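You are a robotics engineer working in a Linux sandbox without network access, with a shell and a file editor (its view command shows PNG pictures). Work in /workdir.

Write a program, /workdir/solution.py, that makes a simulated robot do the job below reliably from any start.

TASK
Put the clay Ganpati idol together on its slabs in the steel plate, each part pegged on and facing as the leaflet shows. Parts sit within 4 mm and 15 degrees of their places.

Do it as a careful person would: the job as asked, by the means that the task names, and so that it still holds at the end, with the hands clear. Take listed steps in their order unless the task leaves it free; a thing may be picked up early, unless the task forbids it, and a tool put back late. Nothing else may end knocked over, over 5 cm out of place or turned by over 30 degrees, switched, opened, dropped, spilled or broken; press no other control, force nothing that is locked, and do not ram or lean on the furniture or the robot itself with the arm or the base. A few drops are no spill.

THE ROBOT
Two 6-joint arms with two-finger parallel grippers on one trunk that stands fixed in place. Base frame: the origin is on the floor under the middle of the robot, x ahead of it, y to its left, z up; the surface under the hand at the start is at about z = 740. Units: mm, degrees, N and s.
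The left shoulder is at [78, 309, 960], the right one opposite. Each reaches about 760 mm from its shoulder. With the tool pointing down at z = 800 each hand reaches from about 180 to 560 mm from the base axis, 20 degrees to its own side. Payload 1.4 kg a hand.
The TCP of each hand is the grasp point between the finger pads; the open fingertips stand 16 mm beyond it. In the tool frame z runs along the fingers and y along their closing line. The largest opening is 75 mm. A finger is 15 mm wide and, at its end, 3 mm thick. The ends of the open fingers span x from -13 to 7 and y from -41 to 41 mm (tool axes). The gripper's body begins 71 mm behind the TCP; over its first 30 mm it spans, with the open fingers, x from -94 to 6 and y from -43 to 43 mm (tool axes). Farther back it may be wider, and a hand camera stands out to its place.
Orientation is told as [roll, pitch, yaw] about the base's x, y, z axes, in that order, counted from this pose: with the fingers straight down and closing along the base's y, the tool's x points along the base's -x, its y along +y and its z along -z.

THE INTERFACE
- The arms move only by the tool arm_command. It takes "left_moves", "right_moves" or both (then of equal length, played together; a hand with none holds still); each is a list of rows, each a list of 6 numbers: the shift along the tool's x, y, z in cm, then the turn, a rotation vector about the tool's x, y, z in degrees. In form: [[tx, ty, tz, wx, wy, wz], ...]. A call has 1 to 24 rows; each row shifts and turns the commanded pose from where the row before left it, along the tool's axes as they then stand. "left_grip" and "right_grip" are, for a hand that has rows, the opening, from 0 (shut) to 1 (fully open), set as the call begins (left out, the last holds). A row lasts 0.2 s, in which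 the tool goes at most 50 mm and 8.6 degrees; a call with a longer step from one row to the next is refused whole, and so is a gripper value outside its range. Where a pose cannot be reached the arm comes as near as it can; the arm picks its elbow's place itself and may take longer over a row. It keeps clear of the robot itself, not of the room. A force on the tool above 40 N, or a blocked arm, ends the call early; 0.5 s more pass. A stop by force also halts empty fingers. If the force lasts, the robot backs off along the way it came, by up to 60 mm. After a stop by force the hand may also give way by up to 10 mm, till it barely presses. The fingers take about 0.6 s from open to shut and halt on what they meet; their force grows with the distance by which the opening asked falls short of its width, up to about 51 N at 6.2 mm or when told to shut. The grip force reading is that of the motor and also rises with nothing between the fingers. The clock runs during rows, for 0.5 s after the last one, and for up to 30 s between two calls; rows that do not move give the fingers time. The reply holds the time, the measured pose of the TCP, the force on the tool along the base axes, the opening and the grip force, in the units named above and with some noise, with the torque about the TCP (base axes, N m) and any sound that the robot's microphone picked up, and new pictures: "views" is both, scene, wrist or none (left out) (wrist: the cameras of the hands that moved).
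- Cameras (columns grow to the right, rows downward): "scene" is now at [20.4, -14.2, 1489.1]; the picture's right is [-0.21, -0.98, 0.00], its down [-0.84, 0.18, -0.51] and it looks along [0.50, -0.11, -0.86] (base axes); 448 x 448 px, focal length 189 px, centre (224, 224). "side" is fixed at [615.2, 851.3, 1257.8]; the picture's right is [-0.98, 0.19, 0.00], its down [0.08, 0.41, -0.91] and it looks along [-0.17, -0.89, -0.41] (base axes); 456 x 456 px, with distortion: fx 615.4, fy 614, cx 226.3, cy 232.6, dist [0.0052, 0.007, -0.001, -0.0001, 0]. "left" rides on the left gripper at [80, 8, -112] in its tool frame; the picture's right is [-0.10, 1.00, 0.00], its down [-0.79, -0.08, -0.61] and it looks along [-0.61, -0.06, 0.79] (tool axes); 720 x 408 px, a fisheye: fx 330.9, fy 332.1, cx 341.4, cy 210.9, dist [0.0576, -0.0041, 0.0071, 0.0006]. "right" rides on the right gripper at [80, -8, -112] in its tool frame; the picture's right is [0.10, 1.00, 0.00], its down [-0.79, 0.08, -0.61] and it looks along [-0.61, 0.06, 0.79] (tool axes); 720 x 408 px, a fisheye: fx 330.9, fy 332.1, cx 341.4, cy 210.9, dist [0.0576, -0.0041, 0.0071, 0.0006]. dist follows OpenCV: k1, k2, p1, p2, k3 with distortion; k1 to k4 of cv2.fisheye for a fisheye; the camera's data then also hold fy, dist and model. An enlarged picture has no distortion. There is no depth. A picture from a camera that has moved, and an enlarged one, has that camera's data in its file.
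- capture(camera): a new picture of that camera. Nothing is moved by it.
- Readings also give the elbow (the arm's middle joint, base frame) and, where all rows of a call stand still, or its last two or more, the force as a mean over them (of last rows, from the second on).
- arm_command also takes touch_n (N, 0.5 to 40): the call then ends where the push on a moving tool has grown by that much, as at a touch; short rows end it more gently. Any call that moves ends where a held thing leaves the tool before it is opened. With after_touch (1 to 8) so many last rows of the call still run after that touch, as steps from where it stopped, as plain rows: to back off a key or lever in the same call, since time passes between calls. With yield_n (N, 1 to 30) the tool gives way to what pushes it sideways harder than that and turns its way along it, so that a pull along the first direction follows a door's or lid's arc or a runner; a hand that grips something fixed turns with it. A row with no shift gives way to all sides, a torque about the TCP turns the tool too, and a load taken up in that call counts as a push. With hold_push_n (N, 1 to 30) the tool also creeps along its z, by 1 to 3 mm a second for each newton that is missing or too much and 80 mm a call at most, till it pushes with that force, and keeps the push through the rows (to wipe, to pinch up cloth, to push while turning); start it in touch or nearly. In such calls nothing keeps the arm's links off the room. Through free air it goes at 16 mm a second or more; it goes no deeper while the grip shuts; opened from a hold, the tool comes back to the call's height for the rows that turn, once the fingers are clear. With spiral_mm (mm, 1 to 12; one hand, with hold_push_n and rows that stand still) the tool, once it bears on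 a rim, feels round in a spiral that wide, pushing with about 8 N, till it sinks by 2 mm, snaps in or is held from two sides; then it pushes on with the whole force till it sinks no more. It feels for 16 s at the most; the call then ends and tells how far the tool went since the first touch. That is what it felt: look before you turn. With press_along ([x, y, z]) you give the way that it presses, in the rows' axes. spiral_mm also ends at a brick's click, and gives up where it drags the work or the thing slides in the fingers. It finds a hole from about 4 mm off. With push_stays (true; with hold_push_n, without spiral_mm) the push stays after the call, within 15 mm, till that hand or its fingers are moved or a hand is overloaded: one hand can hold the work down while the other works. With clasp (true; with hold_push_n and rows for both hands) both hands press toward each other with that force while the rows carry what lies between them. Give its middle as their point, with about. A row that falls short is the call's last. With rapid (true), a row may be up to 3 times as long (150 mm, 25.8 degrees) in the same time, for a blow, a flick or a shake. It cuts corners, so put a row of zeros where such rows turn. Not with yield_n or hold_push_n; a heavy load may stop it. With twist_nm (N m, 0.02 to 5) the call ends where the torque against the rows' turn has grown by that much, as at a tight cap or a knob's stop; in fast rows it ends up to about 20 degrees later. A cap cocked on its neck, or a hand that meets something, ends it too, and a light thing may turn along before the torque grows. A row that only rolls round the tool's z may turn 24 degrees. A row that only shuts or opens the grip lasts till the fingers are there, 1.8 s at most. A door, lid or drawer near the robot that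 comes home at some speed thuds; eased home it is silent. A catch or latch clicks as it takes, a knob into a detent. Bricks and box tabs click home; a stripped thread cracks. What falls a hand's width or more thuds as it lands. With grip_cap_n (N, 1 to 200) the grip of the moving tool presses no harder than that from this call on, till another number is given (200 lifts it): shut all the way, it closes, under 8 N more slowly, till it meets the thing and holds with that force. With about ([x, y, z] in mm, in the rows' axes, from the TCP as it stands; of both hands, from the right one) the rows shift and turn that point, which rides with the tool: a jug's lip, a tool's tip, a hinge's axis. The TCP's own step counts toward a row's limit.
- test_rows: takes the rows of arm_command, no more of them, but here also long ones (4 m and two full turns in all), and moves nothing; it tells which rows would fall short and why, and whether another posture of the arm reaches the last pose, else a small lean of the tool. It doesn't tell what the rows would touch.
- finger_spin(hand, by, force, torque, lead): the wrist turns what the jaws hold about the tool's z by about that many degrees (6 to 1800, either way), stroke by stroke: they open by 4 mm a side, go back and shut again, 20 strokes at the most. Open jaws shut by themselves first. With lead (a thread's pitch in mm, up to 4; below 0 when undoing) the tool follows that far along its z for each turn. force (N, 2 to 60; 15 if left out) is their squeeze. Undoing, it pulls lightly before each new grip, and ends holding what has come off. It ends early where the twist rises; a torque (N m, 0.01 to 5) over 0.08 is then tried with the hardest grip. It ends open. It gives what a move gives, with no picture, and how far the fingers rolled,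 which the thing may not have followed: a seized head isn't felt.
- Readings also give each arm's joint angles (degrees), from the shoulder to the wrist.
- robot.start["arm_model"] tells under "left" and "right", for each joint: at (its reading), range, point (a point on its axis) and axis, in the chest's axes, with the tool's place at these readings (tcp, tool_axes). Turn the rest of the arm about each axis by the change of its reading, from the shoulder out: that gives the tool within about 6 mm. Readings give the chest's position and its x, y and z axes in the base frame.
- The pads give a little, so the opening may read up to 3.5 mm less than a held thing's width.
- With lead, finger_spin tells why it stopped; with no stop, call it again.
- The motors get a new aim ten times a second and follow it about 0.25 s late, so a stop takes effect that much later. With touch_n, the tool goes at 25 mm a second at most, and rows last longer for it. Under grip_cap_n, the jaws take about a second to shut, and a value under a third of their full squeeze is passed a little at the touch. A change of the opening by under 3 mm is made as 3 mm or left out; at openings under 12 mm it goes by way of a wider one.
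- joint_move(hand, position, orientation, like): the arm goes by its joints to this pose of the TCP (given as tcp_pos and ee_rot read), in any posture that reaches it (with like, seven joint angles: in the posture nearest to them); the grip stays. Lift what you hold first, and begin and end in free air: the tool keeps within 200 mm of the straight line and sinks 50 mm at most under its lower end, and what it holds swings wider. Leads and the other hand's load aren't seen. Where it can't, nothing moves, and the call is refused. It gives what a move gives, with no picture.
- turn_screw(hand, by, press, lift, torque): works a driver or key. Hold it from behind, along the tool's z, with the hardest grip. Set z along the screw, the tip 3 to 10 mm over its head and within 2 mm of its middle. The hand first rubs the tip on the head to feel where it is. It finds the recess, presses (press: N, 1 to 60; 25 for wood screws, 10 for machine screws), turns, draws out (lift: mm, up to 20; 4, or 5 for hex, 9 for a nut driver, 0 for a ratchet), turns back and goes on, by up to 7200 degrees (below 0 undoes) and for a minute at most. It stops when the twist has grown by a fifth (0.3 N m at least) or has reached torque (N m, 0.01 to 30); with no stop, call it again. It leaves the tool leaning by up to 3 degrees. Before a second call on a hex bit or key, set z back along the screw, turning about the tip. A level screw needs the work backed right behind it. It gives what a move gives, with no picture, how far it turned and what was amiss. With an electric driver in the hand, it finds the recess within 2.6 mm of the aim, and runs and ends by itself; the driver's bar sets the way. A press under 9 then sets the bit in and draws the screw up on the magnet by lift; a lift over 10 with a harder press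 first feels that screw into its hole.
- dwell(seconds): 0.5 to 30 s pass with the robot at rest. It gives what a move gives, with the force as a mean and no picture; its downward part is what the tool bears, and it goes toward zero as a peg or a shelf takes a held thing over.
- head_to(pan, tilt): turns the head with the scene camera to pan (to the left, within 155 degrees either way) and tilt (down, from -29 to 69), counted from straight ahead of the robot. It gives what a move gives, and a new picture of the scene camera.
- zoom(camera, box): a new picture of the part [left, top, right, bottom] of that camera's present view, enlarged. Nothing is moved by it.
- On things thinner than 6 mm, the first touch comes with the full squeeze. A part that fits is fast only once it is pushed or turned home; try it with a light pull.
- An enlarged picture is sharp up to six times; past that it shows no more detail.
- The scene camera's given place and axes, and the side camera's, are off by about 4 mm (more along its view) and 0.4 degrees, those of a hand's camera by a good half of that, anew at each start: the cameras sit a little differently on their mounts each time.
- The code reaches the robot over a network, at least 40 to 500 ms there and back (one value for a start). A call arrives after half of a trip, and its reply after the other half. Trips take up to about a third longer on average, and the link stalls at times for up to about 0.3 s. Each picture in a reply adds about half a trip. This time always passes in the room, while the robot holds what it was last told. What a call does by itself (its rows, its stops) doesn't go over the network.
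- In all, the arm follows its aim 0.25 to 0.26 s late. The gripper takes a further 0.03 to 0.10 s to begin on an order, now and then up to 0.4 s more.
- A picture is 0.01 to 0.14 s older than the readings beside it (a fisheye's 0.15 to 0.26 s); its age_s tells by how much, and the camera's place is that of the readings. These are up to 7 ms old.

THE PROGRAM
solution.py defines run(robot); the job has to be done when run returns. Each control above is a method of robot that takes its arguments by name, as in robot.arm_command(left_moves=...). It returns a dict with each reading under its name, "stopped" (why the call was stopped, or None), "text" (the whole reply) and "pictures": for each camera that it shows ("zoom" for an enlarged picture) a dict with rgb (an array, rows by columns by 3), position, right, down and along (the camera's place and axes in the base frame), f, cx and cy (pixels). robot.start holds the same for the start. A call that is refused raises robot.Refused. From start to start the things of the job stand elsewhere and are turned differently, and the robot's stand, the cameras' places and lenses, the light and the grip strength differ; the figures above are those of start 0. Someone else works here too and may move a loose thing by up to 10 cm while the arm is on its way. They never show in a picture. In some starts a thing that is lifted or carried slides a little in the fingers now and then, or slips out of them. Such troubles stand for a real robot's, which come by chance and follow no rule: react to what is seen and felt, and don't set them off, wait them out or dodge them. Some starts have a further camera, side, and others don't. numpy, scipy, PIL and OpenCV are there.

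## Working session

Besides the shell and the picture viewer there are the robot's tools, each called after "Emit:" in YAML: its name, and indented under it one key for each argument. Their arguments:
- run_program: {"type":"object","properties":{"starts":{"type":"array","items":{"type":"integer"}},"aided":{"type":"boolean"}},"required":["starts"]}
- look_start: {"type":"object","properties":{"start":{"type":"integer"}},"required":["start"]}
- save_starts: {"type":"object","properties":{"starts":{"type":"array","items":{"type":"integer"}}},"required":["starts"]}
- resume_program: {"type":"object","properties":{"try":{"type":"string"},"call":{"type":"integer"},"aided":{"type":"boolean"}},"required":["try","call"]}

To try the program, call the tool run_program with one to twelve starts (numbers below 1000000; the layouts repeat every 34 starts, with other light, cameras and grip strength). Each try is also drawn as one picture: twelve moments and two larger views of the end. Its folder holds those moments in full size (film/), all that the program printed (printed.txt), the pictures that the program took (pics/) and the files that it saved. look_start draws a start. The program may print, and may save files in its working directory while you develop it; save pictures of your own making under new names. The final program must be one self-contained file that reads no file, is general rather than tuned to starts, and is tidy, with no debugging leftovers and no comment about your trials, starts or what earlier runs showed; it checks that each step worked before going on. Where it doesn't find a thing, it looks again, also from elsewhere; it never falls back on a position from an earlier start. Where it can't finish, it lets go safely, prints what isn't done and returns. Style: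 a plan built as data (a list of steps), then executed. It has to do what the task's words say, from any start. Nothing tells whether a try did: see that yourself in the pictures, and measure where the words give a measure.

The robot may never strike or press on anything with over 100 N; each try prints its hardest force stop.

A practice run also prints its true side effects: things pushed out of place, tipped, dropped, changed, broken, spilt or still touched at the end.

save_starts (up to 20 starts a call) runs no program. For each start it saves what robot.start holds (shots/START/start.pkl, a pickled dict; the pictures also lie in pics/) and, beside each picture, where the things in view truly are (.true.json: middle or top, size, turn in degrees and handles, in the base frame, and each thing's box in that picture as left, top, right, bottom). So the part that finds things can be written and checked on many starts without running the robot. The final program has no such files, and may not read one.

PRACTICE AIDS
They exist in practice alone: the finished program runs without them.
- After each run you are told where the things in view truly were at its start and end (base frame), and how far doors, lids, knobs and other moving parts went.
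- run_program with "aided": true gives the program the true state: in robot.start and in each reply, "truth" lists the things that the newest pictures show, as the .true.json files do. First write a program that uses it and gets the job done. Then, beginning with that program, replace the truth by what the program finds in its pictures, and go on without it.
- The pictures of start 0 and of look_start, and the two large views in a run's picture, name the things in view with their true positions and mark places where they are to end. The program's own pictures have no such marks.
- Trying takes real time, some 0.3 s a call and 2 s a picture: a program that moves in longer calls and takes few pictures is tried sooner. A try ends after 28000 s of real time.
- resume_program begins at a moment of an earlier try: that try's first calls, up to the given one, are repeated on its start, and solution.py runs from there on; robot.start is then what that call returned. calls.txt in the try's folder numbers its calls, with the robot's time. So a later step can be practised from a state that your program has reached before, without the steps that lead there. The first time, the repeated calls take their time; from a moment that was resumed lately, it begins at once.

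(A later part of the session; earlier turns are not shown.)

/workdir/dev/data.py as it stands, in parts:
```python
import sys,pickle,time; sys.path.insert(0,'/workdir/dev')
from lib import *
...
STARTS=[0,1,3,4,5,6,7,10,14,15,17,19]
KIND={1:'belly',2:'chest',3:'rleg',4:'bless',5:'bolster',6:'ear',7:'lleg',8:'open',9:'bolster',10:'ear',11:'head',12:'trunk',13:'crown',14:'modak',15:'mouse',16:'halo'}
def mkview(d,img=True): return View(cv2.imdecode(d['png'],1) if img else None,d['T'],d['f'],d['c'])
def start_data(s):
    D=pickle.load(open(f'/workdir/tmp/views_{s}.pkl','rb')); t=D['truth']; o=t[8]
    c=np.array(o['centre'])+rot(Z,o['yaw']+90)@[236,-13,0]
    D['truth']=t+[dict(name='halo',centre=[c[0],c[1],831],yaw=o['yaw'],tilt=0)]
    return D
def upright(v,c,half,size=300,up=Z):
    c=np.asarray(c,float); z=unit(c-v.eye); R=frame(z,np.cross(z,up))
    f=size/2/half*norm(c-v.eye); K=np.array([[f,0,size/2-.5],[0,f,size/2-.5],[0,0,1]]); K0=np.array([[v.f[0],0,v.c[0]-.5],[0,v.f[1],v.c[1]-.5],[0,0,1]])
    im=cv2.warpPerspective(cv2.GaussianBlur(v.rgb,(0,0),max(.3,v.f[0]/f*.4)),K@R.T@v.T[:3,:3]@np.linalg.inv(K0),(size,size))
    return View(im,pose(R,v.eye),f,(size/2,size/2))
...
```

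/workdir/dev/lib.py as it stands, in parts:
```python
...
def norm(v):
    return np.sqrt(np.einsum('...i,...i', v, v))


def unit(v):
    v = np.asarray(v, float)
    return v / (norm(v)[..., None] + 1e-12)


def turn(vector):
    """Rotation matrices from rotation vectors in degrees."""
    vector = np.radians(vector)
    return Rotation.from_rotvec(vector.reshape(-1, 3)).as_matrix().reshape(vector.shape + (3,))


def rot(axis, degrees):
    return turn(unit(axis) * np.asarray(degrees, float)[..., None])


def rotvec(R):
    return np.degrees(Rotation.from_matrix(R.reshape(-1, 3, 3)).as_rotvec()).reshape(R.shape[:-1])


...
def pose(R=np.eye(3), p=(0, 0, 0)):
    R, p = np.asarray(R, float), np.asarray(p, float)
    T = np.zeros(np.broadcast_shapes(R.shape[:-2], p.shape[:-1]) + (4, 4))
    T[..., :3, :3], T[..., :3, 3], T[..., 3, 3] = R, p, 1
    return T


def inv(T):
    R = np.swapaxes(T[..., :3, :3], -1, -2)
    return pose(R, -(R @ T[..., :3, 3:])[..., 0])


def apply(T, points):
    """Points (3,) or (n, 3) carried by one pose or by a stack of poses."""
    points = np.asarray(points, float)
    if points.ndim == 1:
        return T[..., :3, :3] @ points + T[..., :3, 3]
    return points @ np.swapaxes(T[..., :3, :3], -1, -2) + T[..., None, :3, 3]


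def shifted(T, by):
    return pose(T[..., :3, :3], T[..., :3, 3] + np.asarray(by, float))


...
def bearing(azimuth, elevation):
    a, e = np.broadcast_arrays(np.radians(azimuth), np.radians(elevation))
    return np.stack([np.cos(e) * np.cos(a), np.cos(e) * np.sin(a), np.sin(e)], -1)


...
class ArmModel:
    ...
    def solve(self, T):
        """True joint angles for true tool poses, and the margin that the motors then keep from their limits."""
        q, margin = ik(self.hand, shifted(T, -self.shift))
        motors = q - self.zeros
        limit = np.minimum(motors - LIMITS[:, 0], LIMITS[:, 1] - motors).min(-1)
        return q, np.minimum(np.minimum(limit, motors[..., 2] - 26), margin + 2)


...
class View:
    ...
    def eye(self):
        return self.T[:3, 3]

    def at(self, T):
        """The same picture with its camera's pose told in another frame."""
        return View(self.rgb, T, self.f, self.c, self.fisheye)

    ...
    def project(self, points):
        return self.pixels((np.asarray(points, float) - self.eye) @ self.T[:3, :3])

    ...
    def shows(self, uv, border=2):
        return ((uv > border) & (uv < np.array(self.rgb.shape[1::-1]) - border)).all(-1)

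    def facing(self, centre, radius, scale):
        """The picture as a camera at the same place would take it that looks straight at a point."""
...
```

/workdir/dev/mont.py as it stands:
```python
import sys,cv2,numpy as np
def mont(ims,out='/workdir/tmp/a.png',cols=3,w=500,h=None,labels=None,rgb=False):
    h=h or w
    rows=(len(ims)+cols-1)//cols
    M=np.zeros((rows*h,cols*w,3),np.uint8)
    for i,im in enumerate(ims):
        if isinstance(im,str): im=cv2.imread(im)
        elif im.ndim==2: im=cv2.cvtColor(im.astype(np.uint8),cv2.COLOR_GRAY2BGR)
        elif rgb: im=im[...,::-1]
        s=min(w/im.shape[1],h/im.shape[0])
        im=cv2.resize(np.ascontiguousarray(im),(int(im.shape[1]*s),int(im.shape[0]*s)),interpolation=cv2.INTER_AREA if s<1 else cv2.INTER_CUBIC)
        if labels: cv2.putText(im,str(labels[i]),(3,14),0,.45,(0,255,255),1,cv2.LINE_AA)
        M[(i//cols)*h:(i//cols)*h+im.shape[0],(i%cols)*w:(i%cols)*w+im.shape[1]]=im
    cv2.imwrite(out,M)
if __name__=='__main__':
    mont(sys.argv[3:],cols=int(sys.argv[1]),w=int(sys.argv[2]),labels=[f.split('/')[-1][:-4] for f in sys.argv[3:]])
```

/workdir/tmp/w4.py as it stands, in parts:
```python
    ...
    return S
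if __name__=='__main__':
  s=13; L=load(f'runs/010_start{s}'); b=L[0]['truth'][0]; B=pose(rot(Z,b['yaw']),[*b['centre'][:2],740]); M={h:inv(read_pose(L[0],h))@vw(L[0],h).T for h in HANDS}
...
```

View /workdir/tmp/b.png

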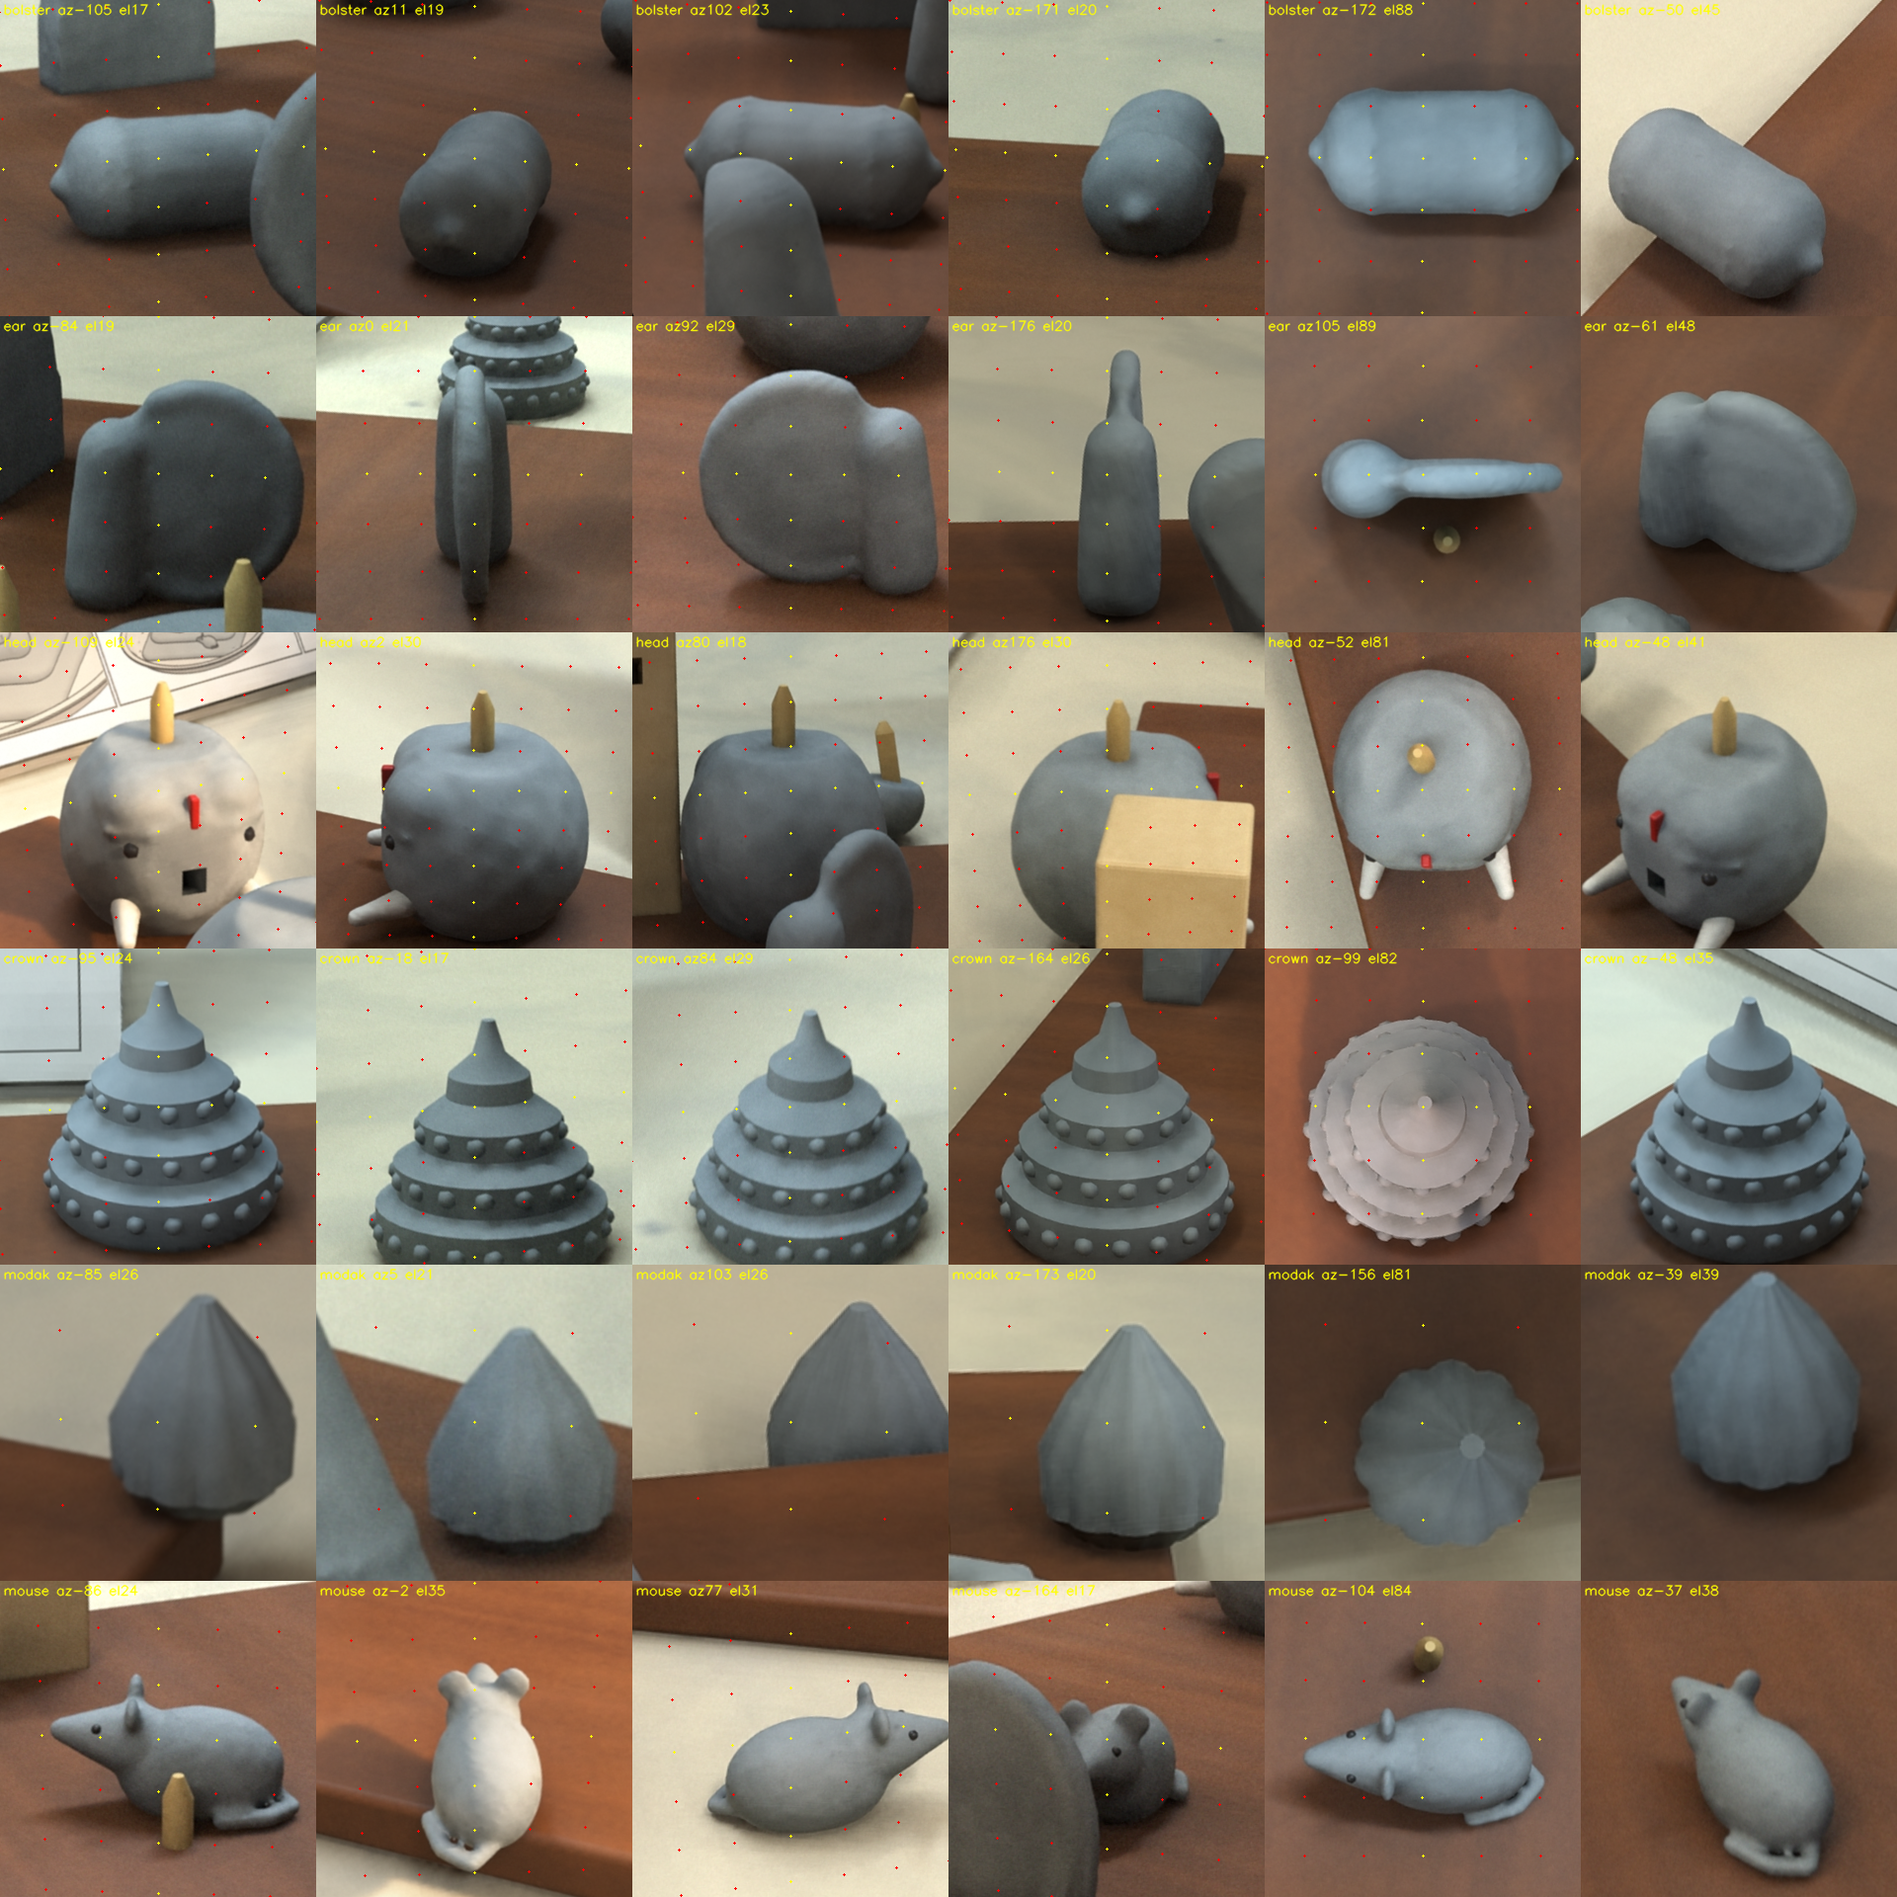

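View /workdir/tmp/a.png

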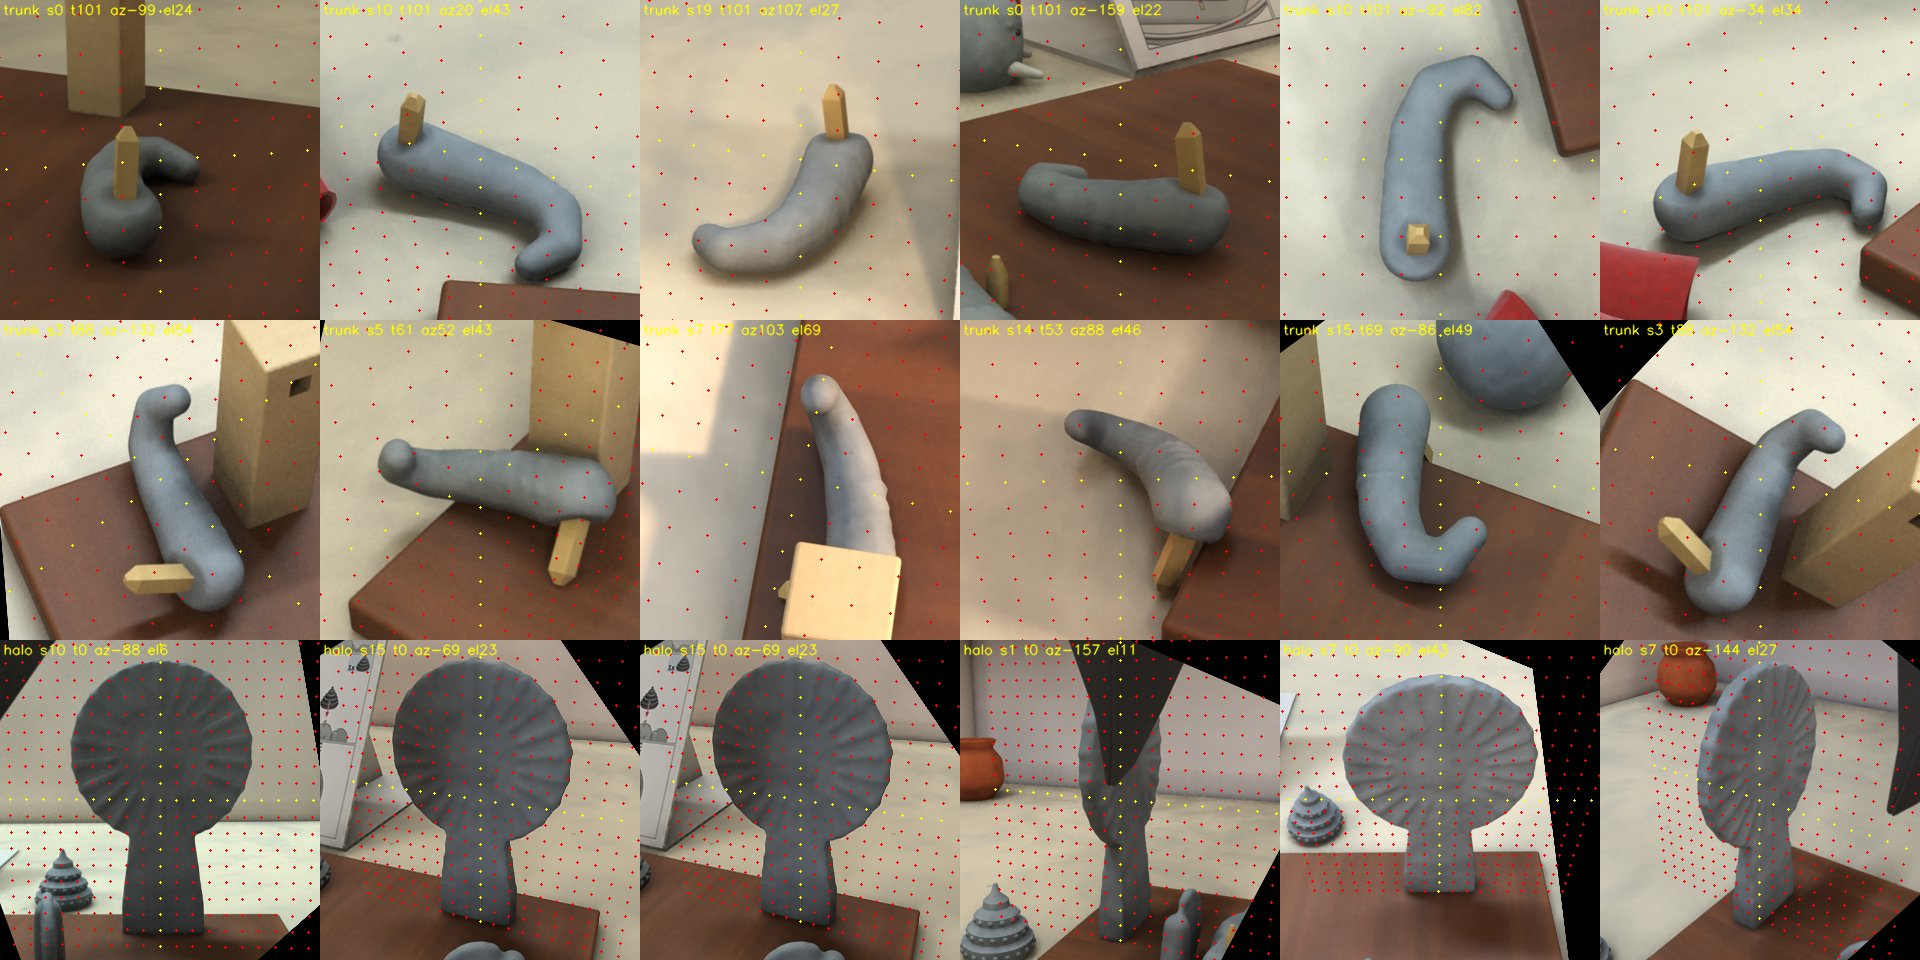

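```bash
cd /workdir && cat > dev/shapefit.py <<'EOF'
"""Fits the float literals of src/42_shapes.py to measured contour points."""
import sys,re; sys.path.insert(0,'/workdir/dev')
from data import *
import lib
SRC='/workdir/src/42_shapes.py'
NAME=dict(belly='belly',chest='chest',rleg='right_leg',lleg='left_leg',bless='blessing_arm',open='open_arm',bolster='bolster',ear='ear',head='head',trunk='trunk',crown='crown',modak='modak',mouse='mouse',halo='halo')
BOX=dict(belly=(29,29,29),chest=(42,23,22),rleg=(34,36,18),lleg=(34,36,18),bless=(13,33,25),open=(13,42,25),bolster=(24,13,12),ear=(23,9,23),head=(24,27,28),crown=(23,23,23),modak=(11,11,12),mouse=(21,11,11),halo=(55,12,84))
def box(k): return ((-12,-27,-54),(29,19,13)) if k=='trunk' else (-np.array(BOX[k]),BOX[k])
NUM=re.compile(r'(?<![\w.])(?<![\w)\]] )-?\d+\.\d+|(?<![\w.])\d+\.\d+')
class Param:
    def __init__(s,name):
        s.name=name; src=open(SRC).read(); s.text=re.search(r'def %s\(p\):\n(?:    .*\n)+'%name,src).group(0)
        s.x=np.array([float(m) for m in NUM.findall(s.text)]); c=itertools.count()
        s.g=dict(vars(lib)); exec(src,s.g); exec(NUM.sub(lambda m:'PP[%d]'%next(c),s.text),s.g)
    def fn(s,x,name=None):
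        def f(p): s.g['PP']=x; return s.g[name or s.name](p)
        return f
    def save(s,x):
        it=iter(x); new=NUM.sub(lambda m:'%.1f'%(round(next(it),1)+0.),s.text); src=open(SRC).read(); open(SRC,'w').write(src.replace(s.text,new)); s.text=new
def feat(v):
    L=np.log(cv2.GaussianBlur(v.rgb.astype(np.float32),(0,0),.8)+12)
    return np.dstack([L.mean(2),2.5*(L[...,0]-L[...,2]),3*(L[...,0]+L[...,2]-2*L[...,1])/2])
def rim2d(S,T,v,spacing=1.5):
    p,n=S.rim(apply(inv(T),v.eye),spacing); P=apply(T,p); N=n@T[:3,:3].T; ray=unit(P-v.eye); N=unit(N-ray*(N*ray).sum(1,keepdims=True))
    uv=v.project(P); return P,N,uv,v.project(P+N)-uv
def profile(v,uv,d,t):
    tan=d[:,::-1]*[1,-1]; F=0
    for o in(-.5,0,.5):
        m=((uv+o*tan)[:,None]+d[:,None]*t[:,None]-.5).astype(np.float32); F=F+cv2.remap(v.F,m[...,0],m[...,1],cv2.INTER_LINEAR,borderMode=cv2.BORDER_REPLICATE)/3
    return F
TT=np.arange(-7,7.01,.25)
def measure(v,uv,d,sig):
    F=profile(v,uv,d,TT); g=np.zeros(F.shape[:2]); g[:,2:-2]=norm(F[:,4:]-F[:,:-4])
    ins=F[:,:22,1:].reshape(-1,2); c=np.median(F[:,:20].reshape(-1,3),0)
    like=np.zeros_like(g); like[:,4:]=np.exp(-norm(F[:,:-4,1:]-c[1:])**2/2/.3**2)
    peak=(g>=np.roll(g,1,1))&(g>np.roll(g,-1,1)); s=peak*np.minimum(g,.5)*(.35+.65*like)*np.exp(-TT**2/2/sig**2); j=s.argmax(1).clip(1,len(TT)-2); i=np.arange(len(j))
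    a,b,c_=g[i,j-1],g[i,j],g[i,j+1]; off=TT[j]+.25*np.clip(.5*(a-c_)/(a-2*b+c_-1e-9),-.5,.5)
    w=np.clip((b-.06)/.25,0,1)*(s[i,j]>.02)*v.shows(uv,8)*(v.rgb[tuple(np.clip(uv[:,::-1].astype(int),0,np.array(v.rgb.shape[:2])-1).T)].sum(1)>0)
    return off,w
def shift(v,s): return v.at(shifted(v.T,v.T[:3,:2]@s))
def refine(S,I,sigs,prior=True,meas=measure):
    """I: dict(T,T0,sd,views,sh). Gauss-Newton on the pose and a small shift of each view; keeps the measured points."""
    n=len(I['views'])
    for sig in sigs:
        H=np.zeros((6+2*n,)*2); b=np.zeros(6+2*n); I['M']=[]; T=I['T']; I['q']=[]
        for k,v0 in enumerate(I['views']):
            v=v0.at(shifted(v0.T,v0.T[:3,:2]@I['sh'][k])); v.F=v0.F; P,N,uv,d=rim2d(S,T,v); off,w=meas(v,uv,d,sig)
            I['q'].append(np.mean((w>.1)*(abs(off)<.6))); I['M'].append((P+N*off[:,None],N,w))
            w=w/(1+(off/(.5*sig))**2)/(.5*sig)**2/8; J=np.c_[np.radians(np.cross(P-T[:3,3],N)),N,-N@v.T[:3,:2]]; ix=np.r_[0:6,6+2*k,7+2*k]
            H[np.ix_(ix,ix)]+=J.T@(J*w[:,None]); b[ix]+=J.T@(w*off)
        e=np.r_[rotvec(T[:3,:3]@I['T0'][:3,:3].T),T[:3,3]-I['T0'][:3,3],I['sh'].ravel()]; pw=1/np.r_[I['sd'],[I.get('vs',.8)]*(2*n)]**2
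        x=np.linalg.solve(H+np.diag(pw),b-pw*e); I['T']=pose(turn(x[:3])@T[:3,:3],T[:3,3]+x[3:6]); I['sh']=I['sh']+x[6:].reshape(-1,2)
def fit_shape(Pm,x,x0,inst,sc=.5):
    nx=len(x); A=np.diag(np.ones(nx)/1.5**2); B=-(x-x0)/1.5**2; rs=[]
    for I in inst:
        n=len(I['views']); T=I['T']; M=np.concatenate([m[0] for m in I['M']]); N=np.concatenate([m[1] for m in I['M']]); w=np.concatenate([m[2] for m in I['M']]); vi=np.concatenate([[k]*len(m[2]) for k,m in enumerate(I['M'])]).astype(int)
        w=w*(np.array(I['q'])[vi]>.3); p=apply(inv(T),M); f=lambda x:Pm.fn(x,NAME[I['kind']])(p); r=f(x); Jx=np.stack([(f(x+.1*e)-r)/.1 for e in np.eye(nx)],1)
        Jp=np.zeros((len(r),6+2*n)); Jp[:,:6]=-np.c_[np.radians(np.cross(M-T[:3,3],N)),N]; R=np.array([v.T[:3,:2] for v in I['views']])[vi]
        for a in(0,1): Jp[np.arange(len(r)),6+2*vi+a]=(N*R[...,a]).sum(1)
        rs.append(r[w>.1]); w=w/(1+(r/sc)**2)/sc**2/8
        e=np.r_[rotvec(T[:3,:3]@I['T0'][:3,:3].T),T[:3,3]-I['T0'][:3,3],I['sh'].ravel()]; pw=1/np.r_[I['sd'],[I.get('vs',.8)]*(2*n)]**2
        Hp=Jp.T@(Jp*w[:,None])+np.diag(pw); Hx=Jx.T@(Jp*w[:,None]); bp=-Jp.T@(w*r)-pw*e; K=np.linalg.solve(Hp,np.c_[Hx.T,bp])
        A+=Jx.T@(Jx*w[:,None])-Hx@K[:,:-1]; B+=-Jx.T@(w*r)-Hx@K[:,-1]; I['K']=K
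    dx=np.linalg.solve(A+np.diag(np.diag(A))*.003,B); dx*=min(1,1.5/abs(dx).max())
    for I in inst:
        y=I['K'][:,-1]-I['K'][:,:-1]@dx; I['T']=pose(turn(y[:3])@I['T'][:3,:3],I['T'][:3,3]+y[3:6]); I['sh']=I['sh']+y[6:].reshape(-1,2)
    r=abs(np.concatenate(rs)); return x+dx,(np.median(r),np.percentile(r,85))
def crop(d,c,rad,scale=4):
    v=mkview(d).facing(np.array(c,float),rad,scale); v.F=feat(v); return v
def instances(kinds):
    out=[]
    for s in STARTS:
        D=start_data(s)
        for i,k in KIND.items():
            t=D['truth'][i]
            if k not in kinds or t['tilt']>(8 if k=='ear' else 2) or (s,i)==(1,2): continue
            T=pose(rot(Z,t['yaw']),t['centre']); V=[crop(d,t['centre'],norm(np.array(BOX[k]))+6,3 if k=='halo' else 4) for d in D['views'] if d['idx']==i]
            tl=.3 if t['tilt']==0 else 5
            if V: out.append(dict(s=s,i=i,kind=k,T=T,T0=T,sd=[tl,tl,1]+[4 if k=='halo' else 1.5]*2+[1.],views=V,sh=np.zeros((len(V),2))))
    return out
def show(S,inst,n=6,dirs=((-90,10),(0,10),(90,10),(180,10),(-90,85),(-45,40))):
    C=[(I,k) for I in inst for k in range(len(I['views']))]; ims=[];lab=[]
    for az,el in dirs[:n]:
        I,k=max(C,key=lambda c:unit(apply(inv(c[0]['T']),c[0]['views'][c[1]].eye))@bearing(az,el)+.1*c[0]['q'][c[1]]); So=S[I['kind']]
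        v=upright(shift(I['views'][k],I['sh'][k]),apply(I['T'],So.centre),So.radius*1.05,320); im=v.rgb.copy()
        for p in rim2d(So,I['T'],v,So.radius/20)[2]: cv2.circle(im,tuple((p*16-8).astype(int)),12,(255,0,0),-1,cv2.LINE_AA,4)
        ims.append(im); lab.append('s%s q%.2f'%(I['s'],I['q'][k]))
    return ims,lab
def run(kinds,inst,rounds=8,meas=measure,first=(3,3,2,2),save=True):
    Pm=Param(NAME[kinds[0]]); x=Pm.x.copy()
    for it in range(rounds):
        S={k:Solid(Pm.fn(x,NAME[k]),*box(k),step=1. if k=='halo' else .7,margin=4) for k in kinds}
        for I in inst: refine(S[I['kind']],I,first if it==0 else (2,) if it<3 else (1.2,),meas=meas)
        for _ in range(1): x,r=fit_shape(Pm,x,Pm.x,inst,1 if it<3 else .5)
    e=np.array([I['T'][:3,3]-I['T0'][:3,3] for I in inst]); P=S[kinds[0]].points
    print(kinds[0],len(inst),'res %.2f %.2f'%r,'q %.2f'%np.mean(np.concatenate([I['q'] for I in inst])),'pos sd',e.std(0),'view sd %.2f'%np.concatenate([I['sh'] for I in inst]).std(),P.min(0),P.max(0),flush=True)
    if save: Pm.save(x)
    return S
if __name__=='__main__':
    ims=[];lab=[]
    for k in sys.argv[1:]:
        kinds=['rleg','lleg'] if k=='rleg' else [k]; inst=instances(kinds); S=run(kinds,inst); a,b=show(S,inst); ims+=a; lab+=b
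    mont(ims,cols=6,w=320,labels=lab,rgb=True)
EOF
cp src/42_shapes.py tmp/shapes0.py; time python dev/shapefit.py belly chest rleg bless open head
```

```text
belly 12 res 0.13 0.29 q 0.93 pos sd [1.  0.6 0.5] view sd 0.72 [-27.7 -30.7 -28. ] [27.7 24.8 27.2]
chest 11 res 0.14 0.37 q 0.79 pos sd [1.1 0.9 1.1] view sd 0.54 [-40.7 -23.2 -21. ] [40.7 20.8 21.4]
rleg 20 res 0.12 0.28 q 0.90 pos sd [1.8 1.2 1.1] view sd 0.62 [-33.3 -36.9 -17. ] [32.3 33.6 16.7]
bless 12 res 0.16 0.43 q 0.75 pos sd [2.1 1.6 1.2] view sd 0.62 [-12. -30. -24.] [11.2 32.5 24.4]
open 12 res 0.14 0.36 q 0.86 pos sd [1.8 1.1 1.6] view sd 0.60 [ -9.6 -44.2 -24. ] [13.8 39.2 24.5]
head 10 res 0.13 0.35 q 0.76 pos sd [1.2 1.1 0.5] view sd 0.49 [-22.6 -25.6 -28.6] [22.6 26.5 25.2]
real	1m5.842s
user	1m17.326s
sys	0m2.075s
```

View /workdir/tmp/a.png

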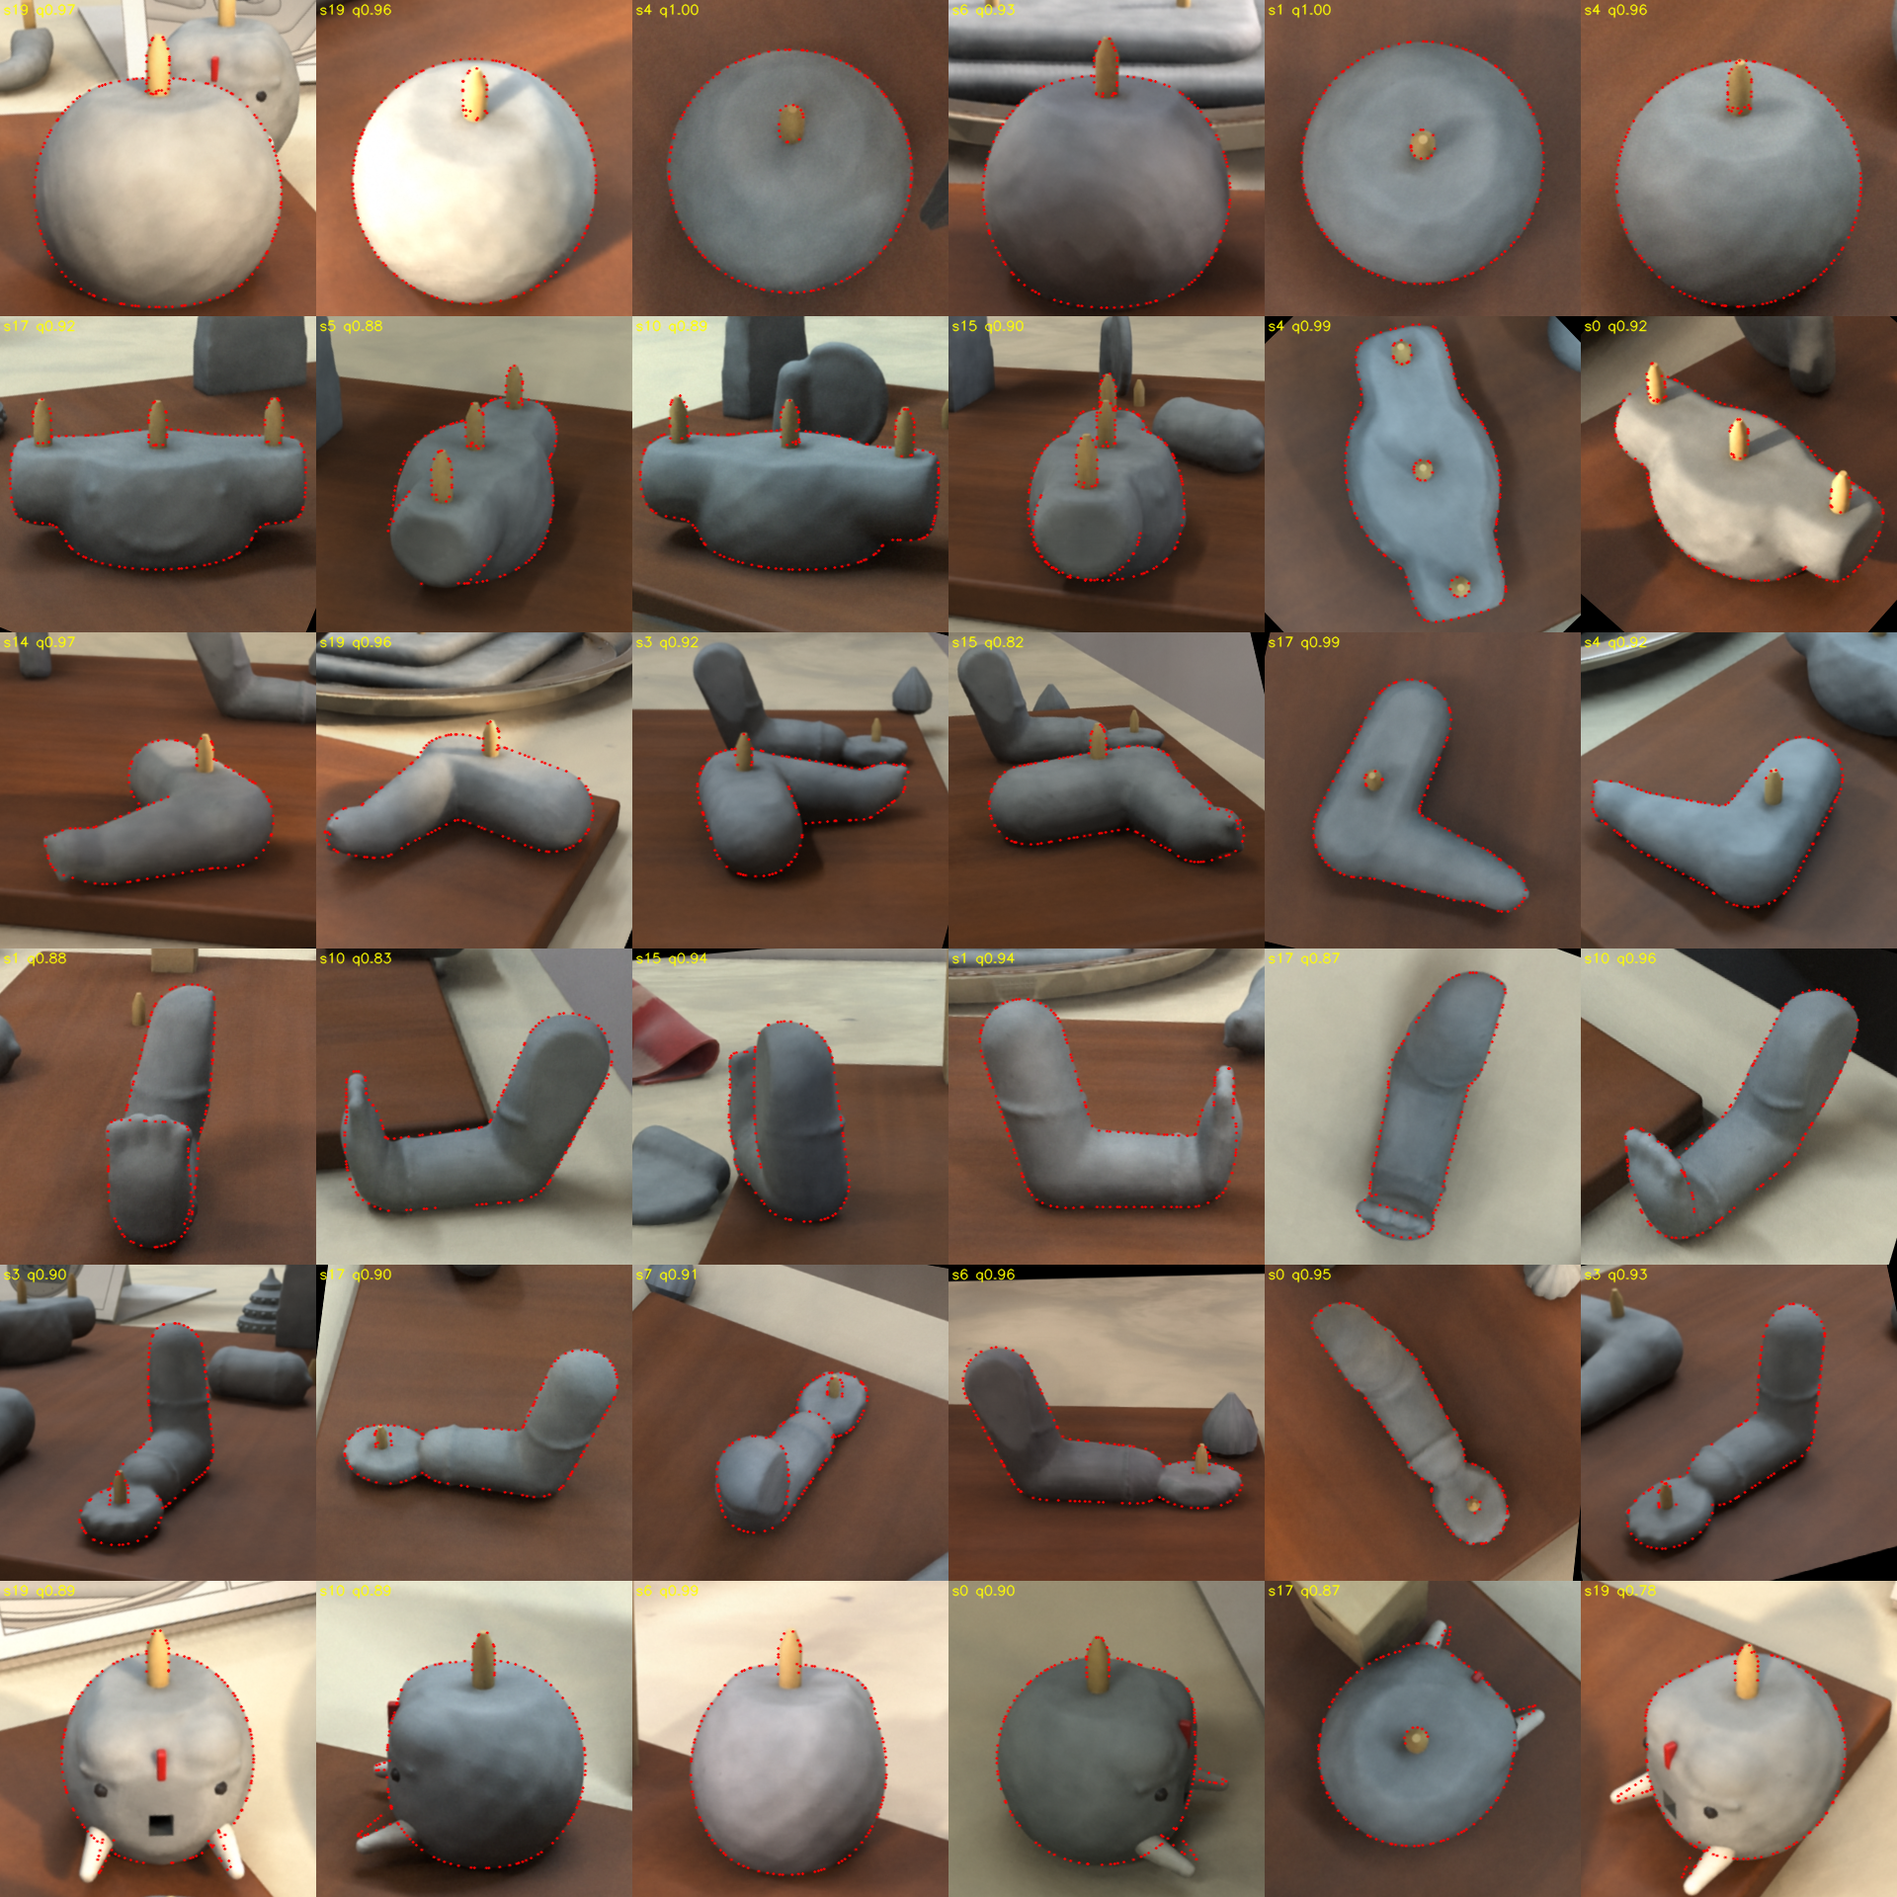

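```bash
cd /workdir && python - <<'EOF'
import re
s=open('src/42_shapes.py').read()
s=s.replace('''def peg(p, foot):
    return lathe(p - foot, (2.5, -1), (2.5, 7.5), (1, 11))''','''def peg(p, foot, radius=2.5, height=11):
    return lathe(p - foot, (radius, -1), (radius, height - 3.5), (0.4 * radius, height))''')
s=re.sub(r'def belly\(p\):\n(?:    .*\n)+','''def belly(p):
    clay = trim(3, egg(p, (0, 0, -7.0), (27.7, 27.7, 28.0)), p[..., 2] - 16.0, -28 - p[..., 2])
    return union(clay, peg(p, (0, 0, 16.0), 2.5, 11.0))
''',s)
s=re.sub(r'tusk = limb\(p.*\n','tusk = limb(p, (12.0, -12.0, -16.5, 2.8), (15.0, -25.0, -20.0, 1.5))\n',s)
s=re.sub(r'(clay = trim\(3, skull, .*), -\d+\.\d - p\[\.\.\., 2\]\)',r'\1, -27 - p[..., 2])',s)
s=re.sub(r'(def open_arm(?:.*\n)+?    return union\(clay, peg\(p, \([^)]*\))\)',r'\1, 1.9, 9.5)',s)
s=s.replace('-10.5 - p[..., 2]','-21 / 2 - p[..., 2]').replace('-9.5 - p[..., 2]','-19 / 2 - p[..., 2]')
open('src/42_shapes.py','w').write(s)
EOF
cat > tmp/t2.py <<'EOF'
import sys; sys.path.insert(0,'/workdir/dev')
from shapefit import *
for k in ['belly','bolster','modak','crown']:
    inst=instances([k]); S=run([k],inst,save=False); e=np.array([I['T'][:3,3]-I['T0'][:3,3] for I in inst]); print(np.median(e,0))
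EOF
python tmp/t2.py
```

```text
belly 12 res 0.12 0.26 q 0.96 pos sd [1.1 0.5 0.5] view sd 0.74 [-27.8 -27.8 -28. ] [27.8 27.8 27.6]
[-3.   0.9 -1.3]
bolster 22 res 0.17 0.37 q 0.81 pos sd [2.  2.1 1.2] view sd 0.57 [-25.5 -12.2 -10.5] [25.5 12.2 10.9]
[-3.3 -0.1 -0.8]
modak 10 res 0.14 0.29 q 0.83 pos sd [1.9 0.9 1.6] view sd 0.48 [ -9.6  -9.6 -11. ] [ 9.6  9.6 11.3]
[-3.3 -2.4 -0.2]
crown 7 res 0.39 1.07 q 0.45 pos sd [0.7 1.  0.9] view sd 0.50 [-22.2 -22.2 -22. ] [22.2 22.2 21.9]
[-0. -1.  0.]
```

```bash
cd /workdir && python - <<'EOF'
import re
s=open('src/42_shapes.py').read()
s=re.sub(r'def crown\(p\):\n(?:    .*\n)+','''def crown(p):
    return lathe(p, (20.7, -22), (20.7, -15.5), (16.5, -11.5), (17.7, -10.0), (17.3, -6.6), (12.5, -2.5), (13.7, -1.0),
                 (13.2, 2.7), (8.0, 7.6), (7.6, 11.2), (3.1, 15.5), (1.1, 22.0))
''',s)
open('src/42_shapes.py','w').write(s)
s=open('dev/shapefit.py').read()
s=s.replace("T=pose(rot(Z,t['yaw']),t['centre']); V=","T=pose(rot(Z,t['yaw']),t['centre']+OFF); V=").replace("def box(k)","OFF=np.array([-3,.2,-.8])\ndef box(k)").replace("bolster=(24,13,12)","bolster=(26,13,12)")
open('dev/shapefit.py','w').write(s)
EOF
export OMP_NUM_THREADS=1; (python dev/shapefit.py belly chest rleg bless open >tmp/o1; ) ; cat tmp/o1; python dev/shapefit.py head bolster ear crown mouse halo modak
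```

```text
belly 12 res 0.12 0.27 q 0.97 pos sd [1.1 0.5 0.5] view sd 0.78 [-27.7 -27.8 -28. ] [27.7 27.8 27.5]
chest 11 res 0.13 0.33 q 0.92 pos sd [1.1 1.  1.2] view sd 0.64 [-40.7 -22.7 -21. ] [40.7 21.3 21.4]
rleg 20 res 0.11 0.26 q 0.97 pos sd [1.5 1.2 1.1] view sd 0.71 [-32.9 -36.1 -17. ] [32.7 34.4 16.9]
bless 12 res 0.16 0.43 q 0.91 pos sd [1.7 1.4 1.3] view sd 0.72 [-11.8 -30.8 -24. ] [11.3 31.7 24.5]
open 12 res 0.12 0.29 q 0.95 pos sd [1.9 1.1 1.5] view sd 0.68 [ -9.  -43.3 -24. ] [14.4 40.  24.5]
head 10 res 0.12 0.28 q 0.95 pos sd [1.2 1.1 0.6] view sd 0.68 [-22.6 -26.1 -27. ] [22.6 26.  25.8]
bolster 22 res 0.17 0.37 q 0.81 pos sd [2.  2.  1.2] view sd 0.54 [-25.5 -12.2 -10.5] [25.5 12.2 11.2]
ear 15 res 0.14 0.33 q 0.92 pos sd [1.7 1.6 1.5] view sd 0.67 [-20.9  -7.7 -22. ] [21.9  7.7 22.1]
crown 7 res 0.18 0.66 q 0.60 pos sd [0.8 0.8 0.3] view sd 0.39 [-22. -22. -22.] [22.  22.  21.5]
mouse 11 res 0.14 0.37 q 0.82 pos sd [1.8 1.5 1.1] view sd 0.59 [-20.5 -10.2  -9.5] [21.4  9.9 11.7]
halo 9 res 0.24 0.54 q 0.83 pos sd [1.1 1.5 0.7] view sd 0.51 [-52.2  -8.  -79. ] [52.2  8.  79.9]
modak 10 res 0.14 0.31 q 0.91 pos sd [2.  0.9 1.7] view sd 0.50 [ -9.7  -9.7 -11. ] [ 9.7  9.7 12.2]
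```

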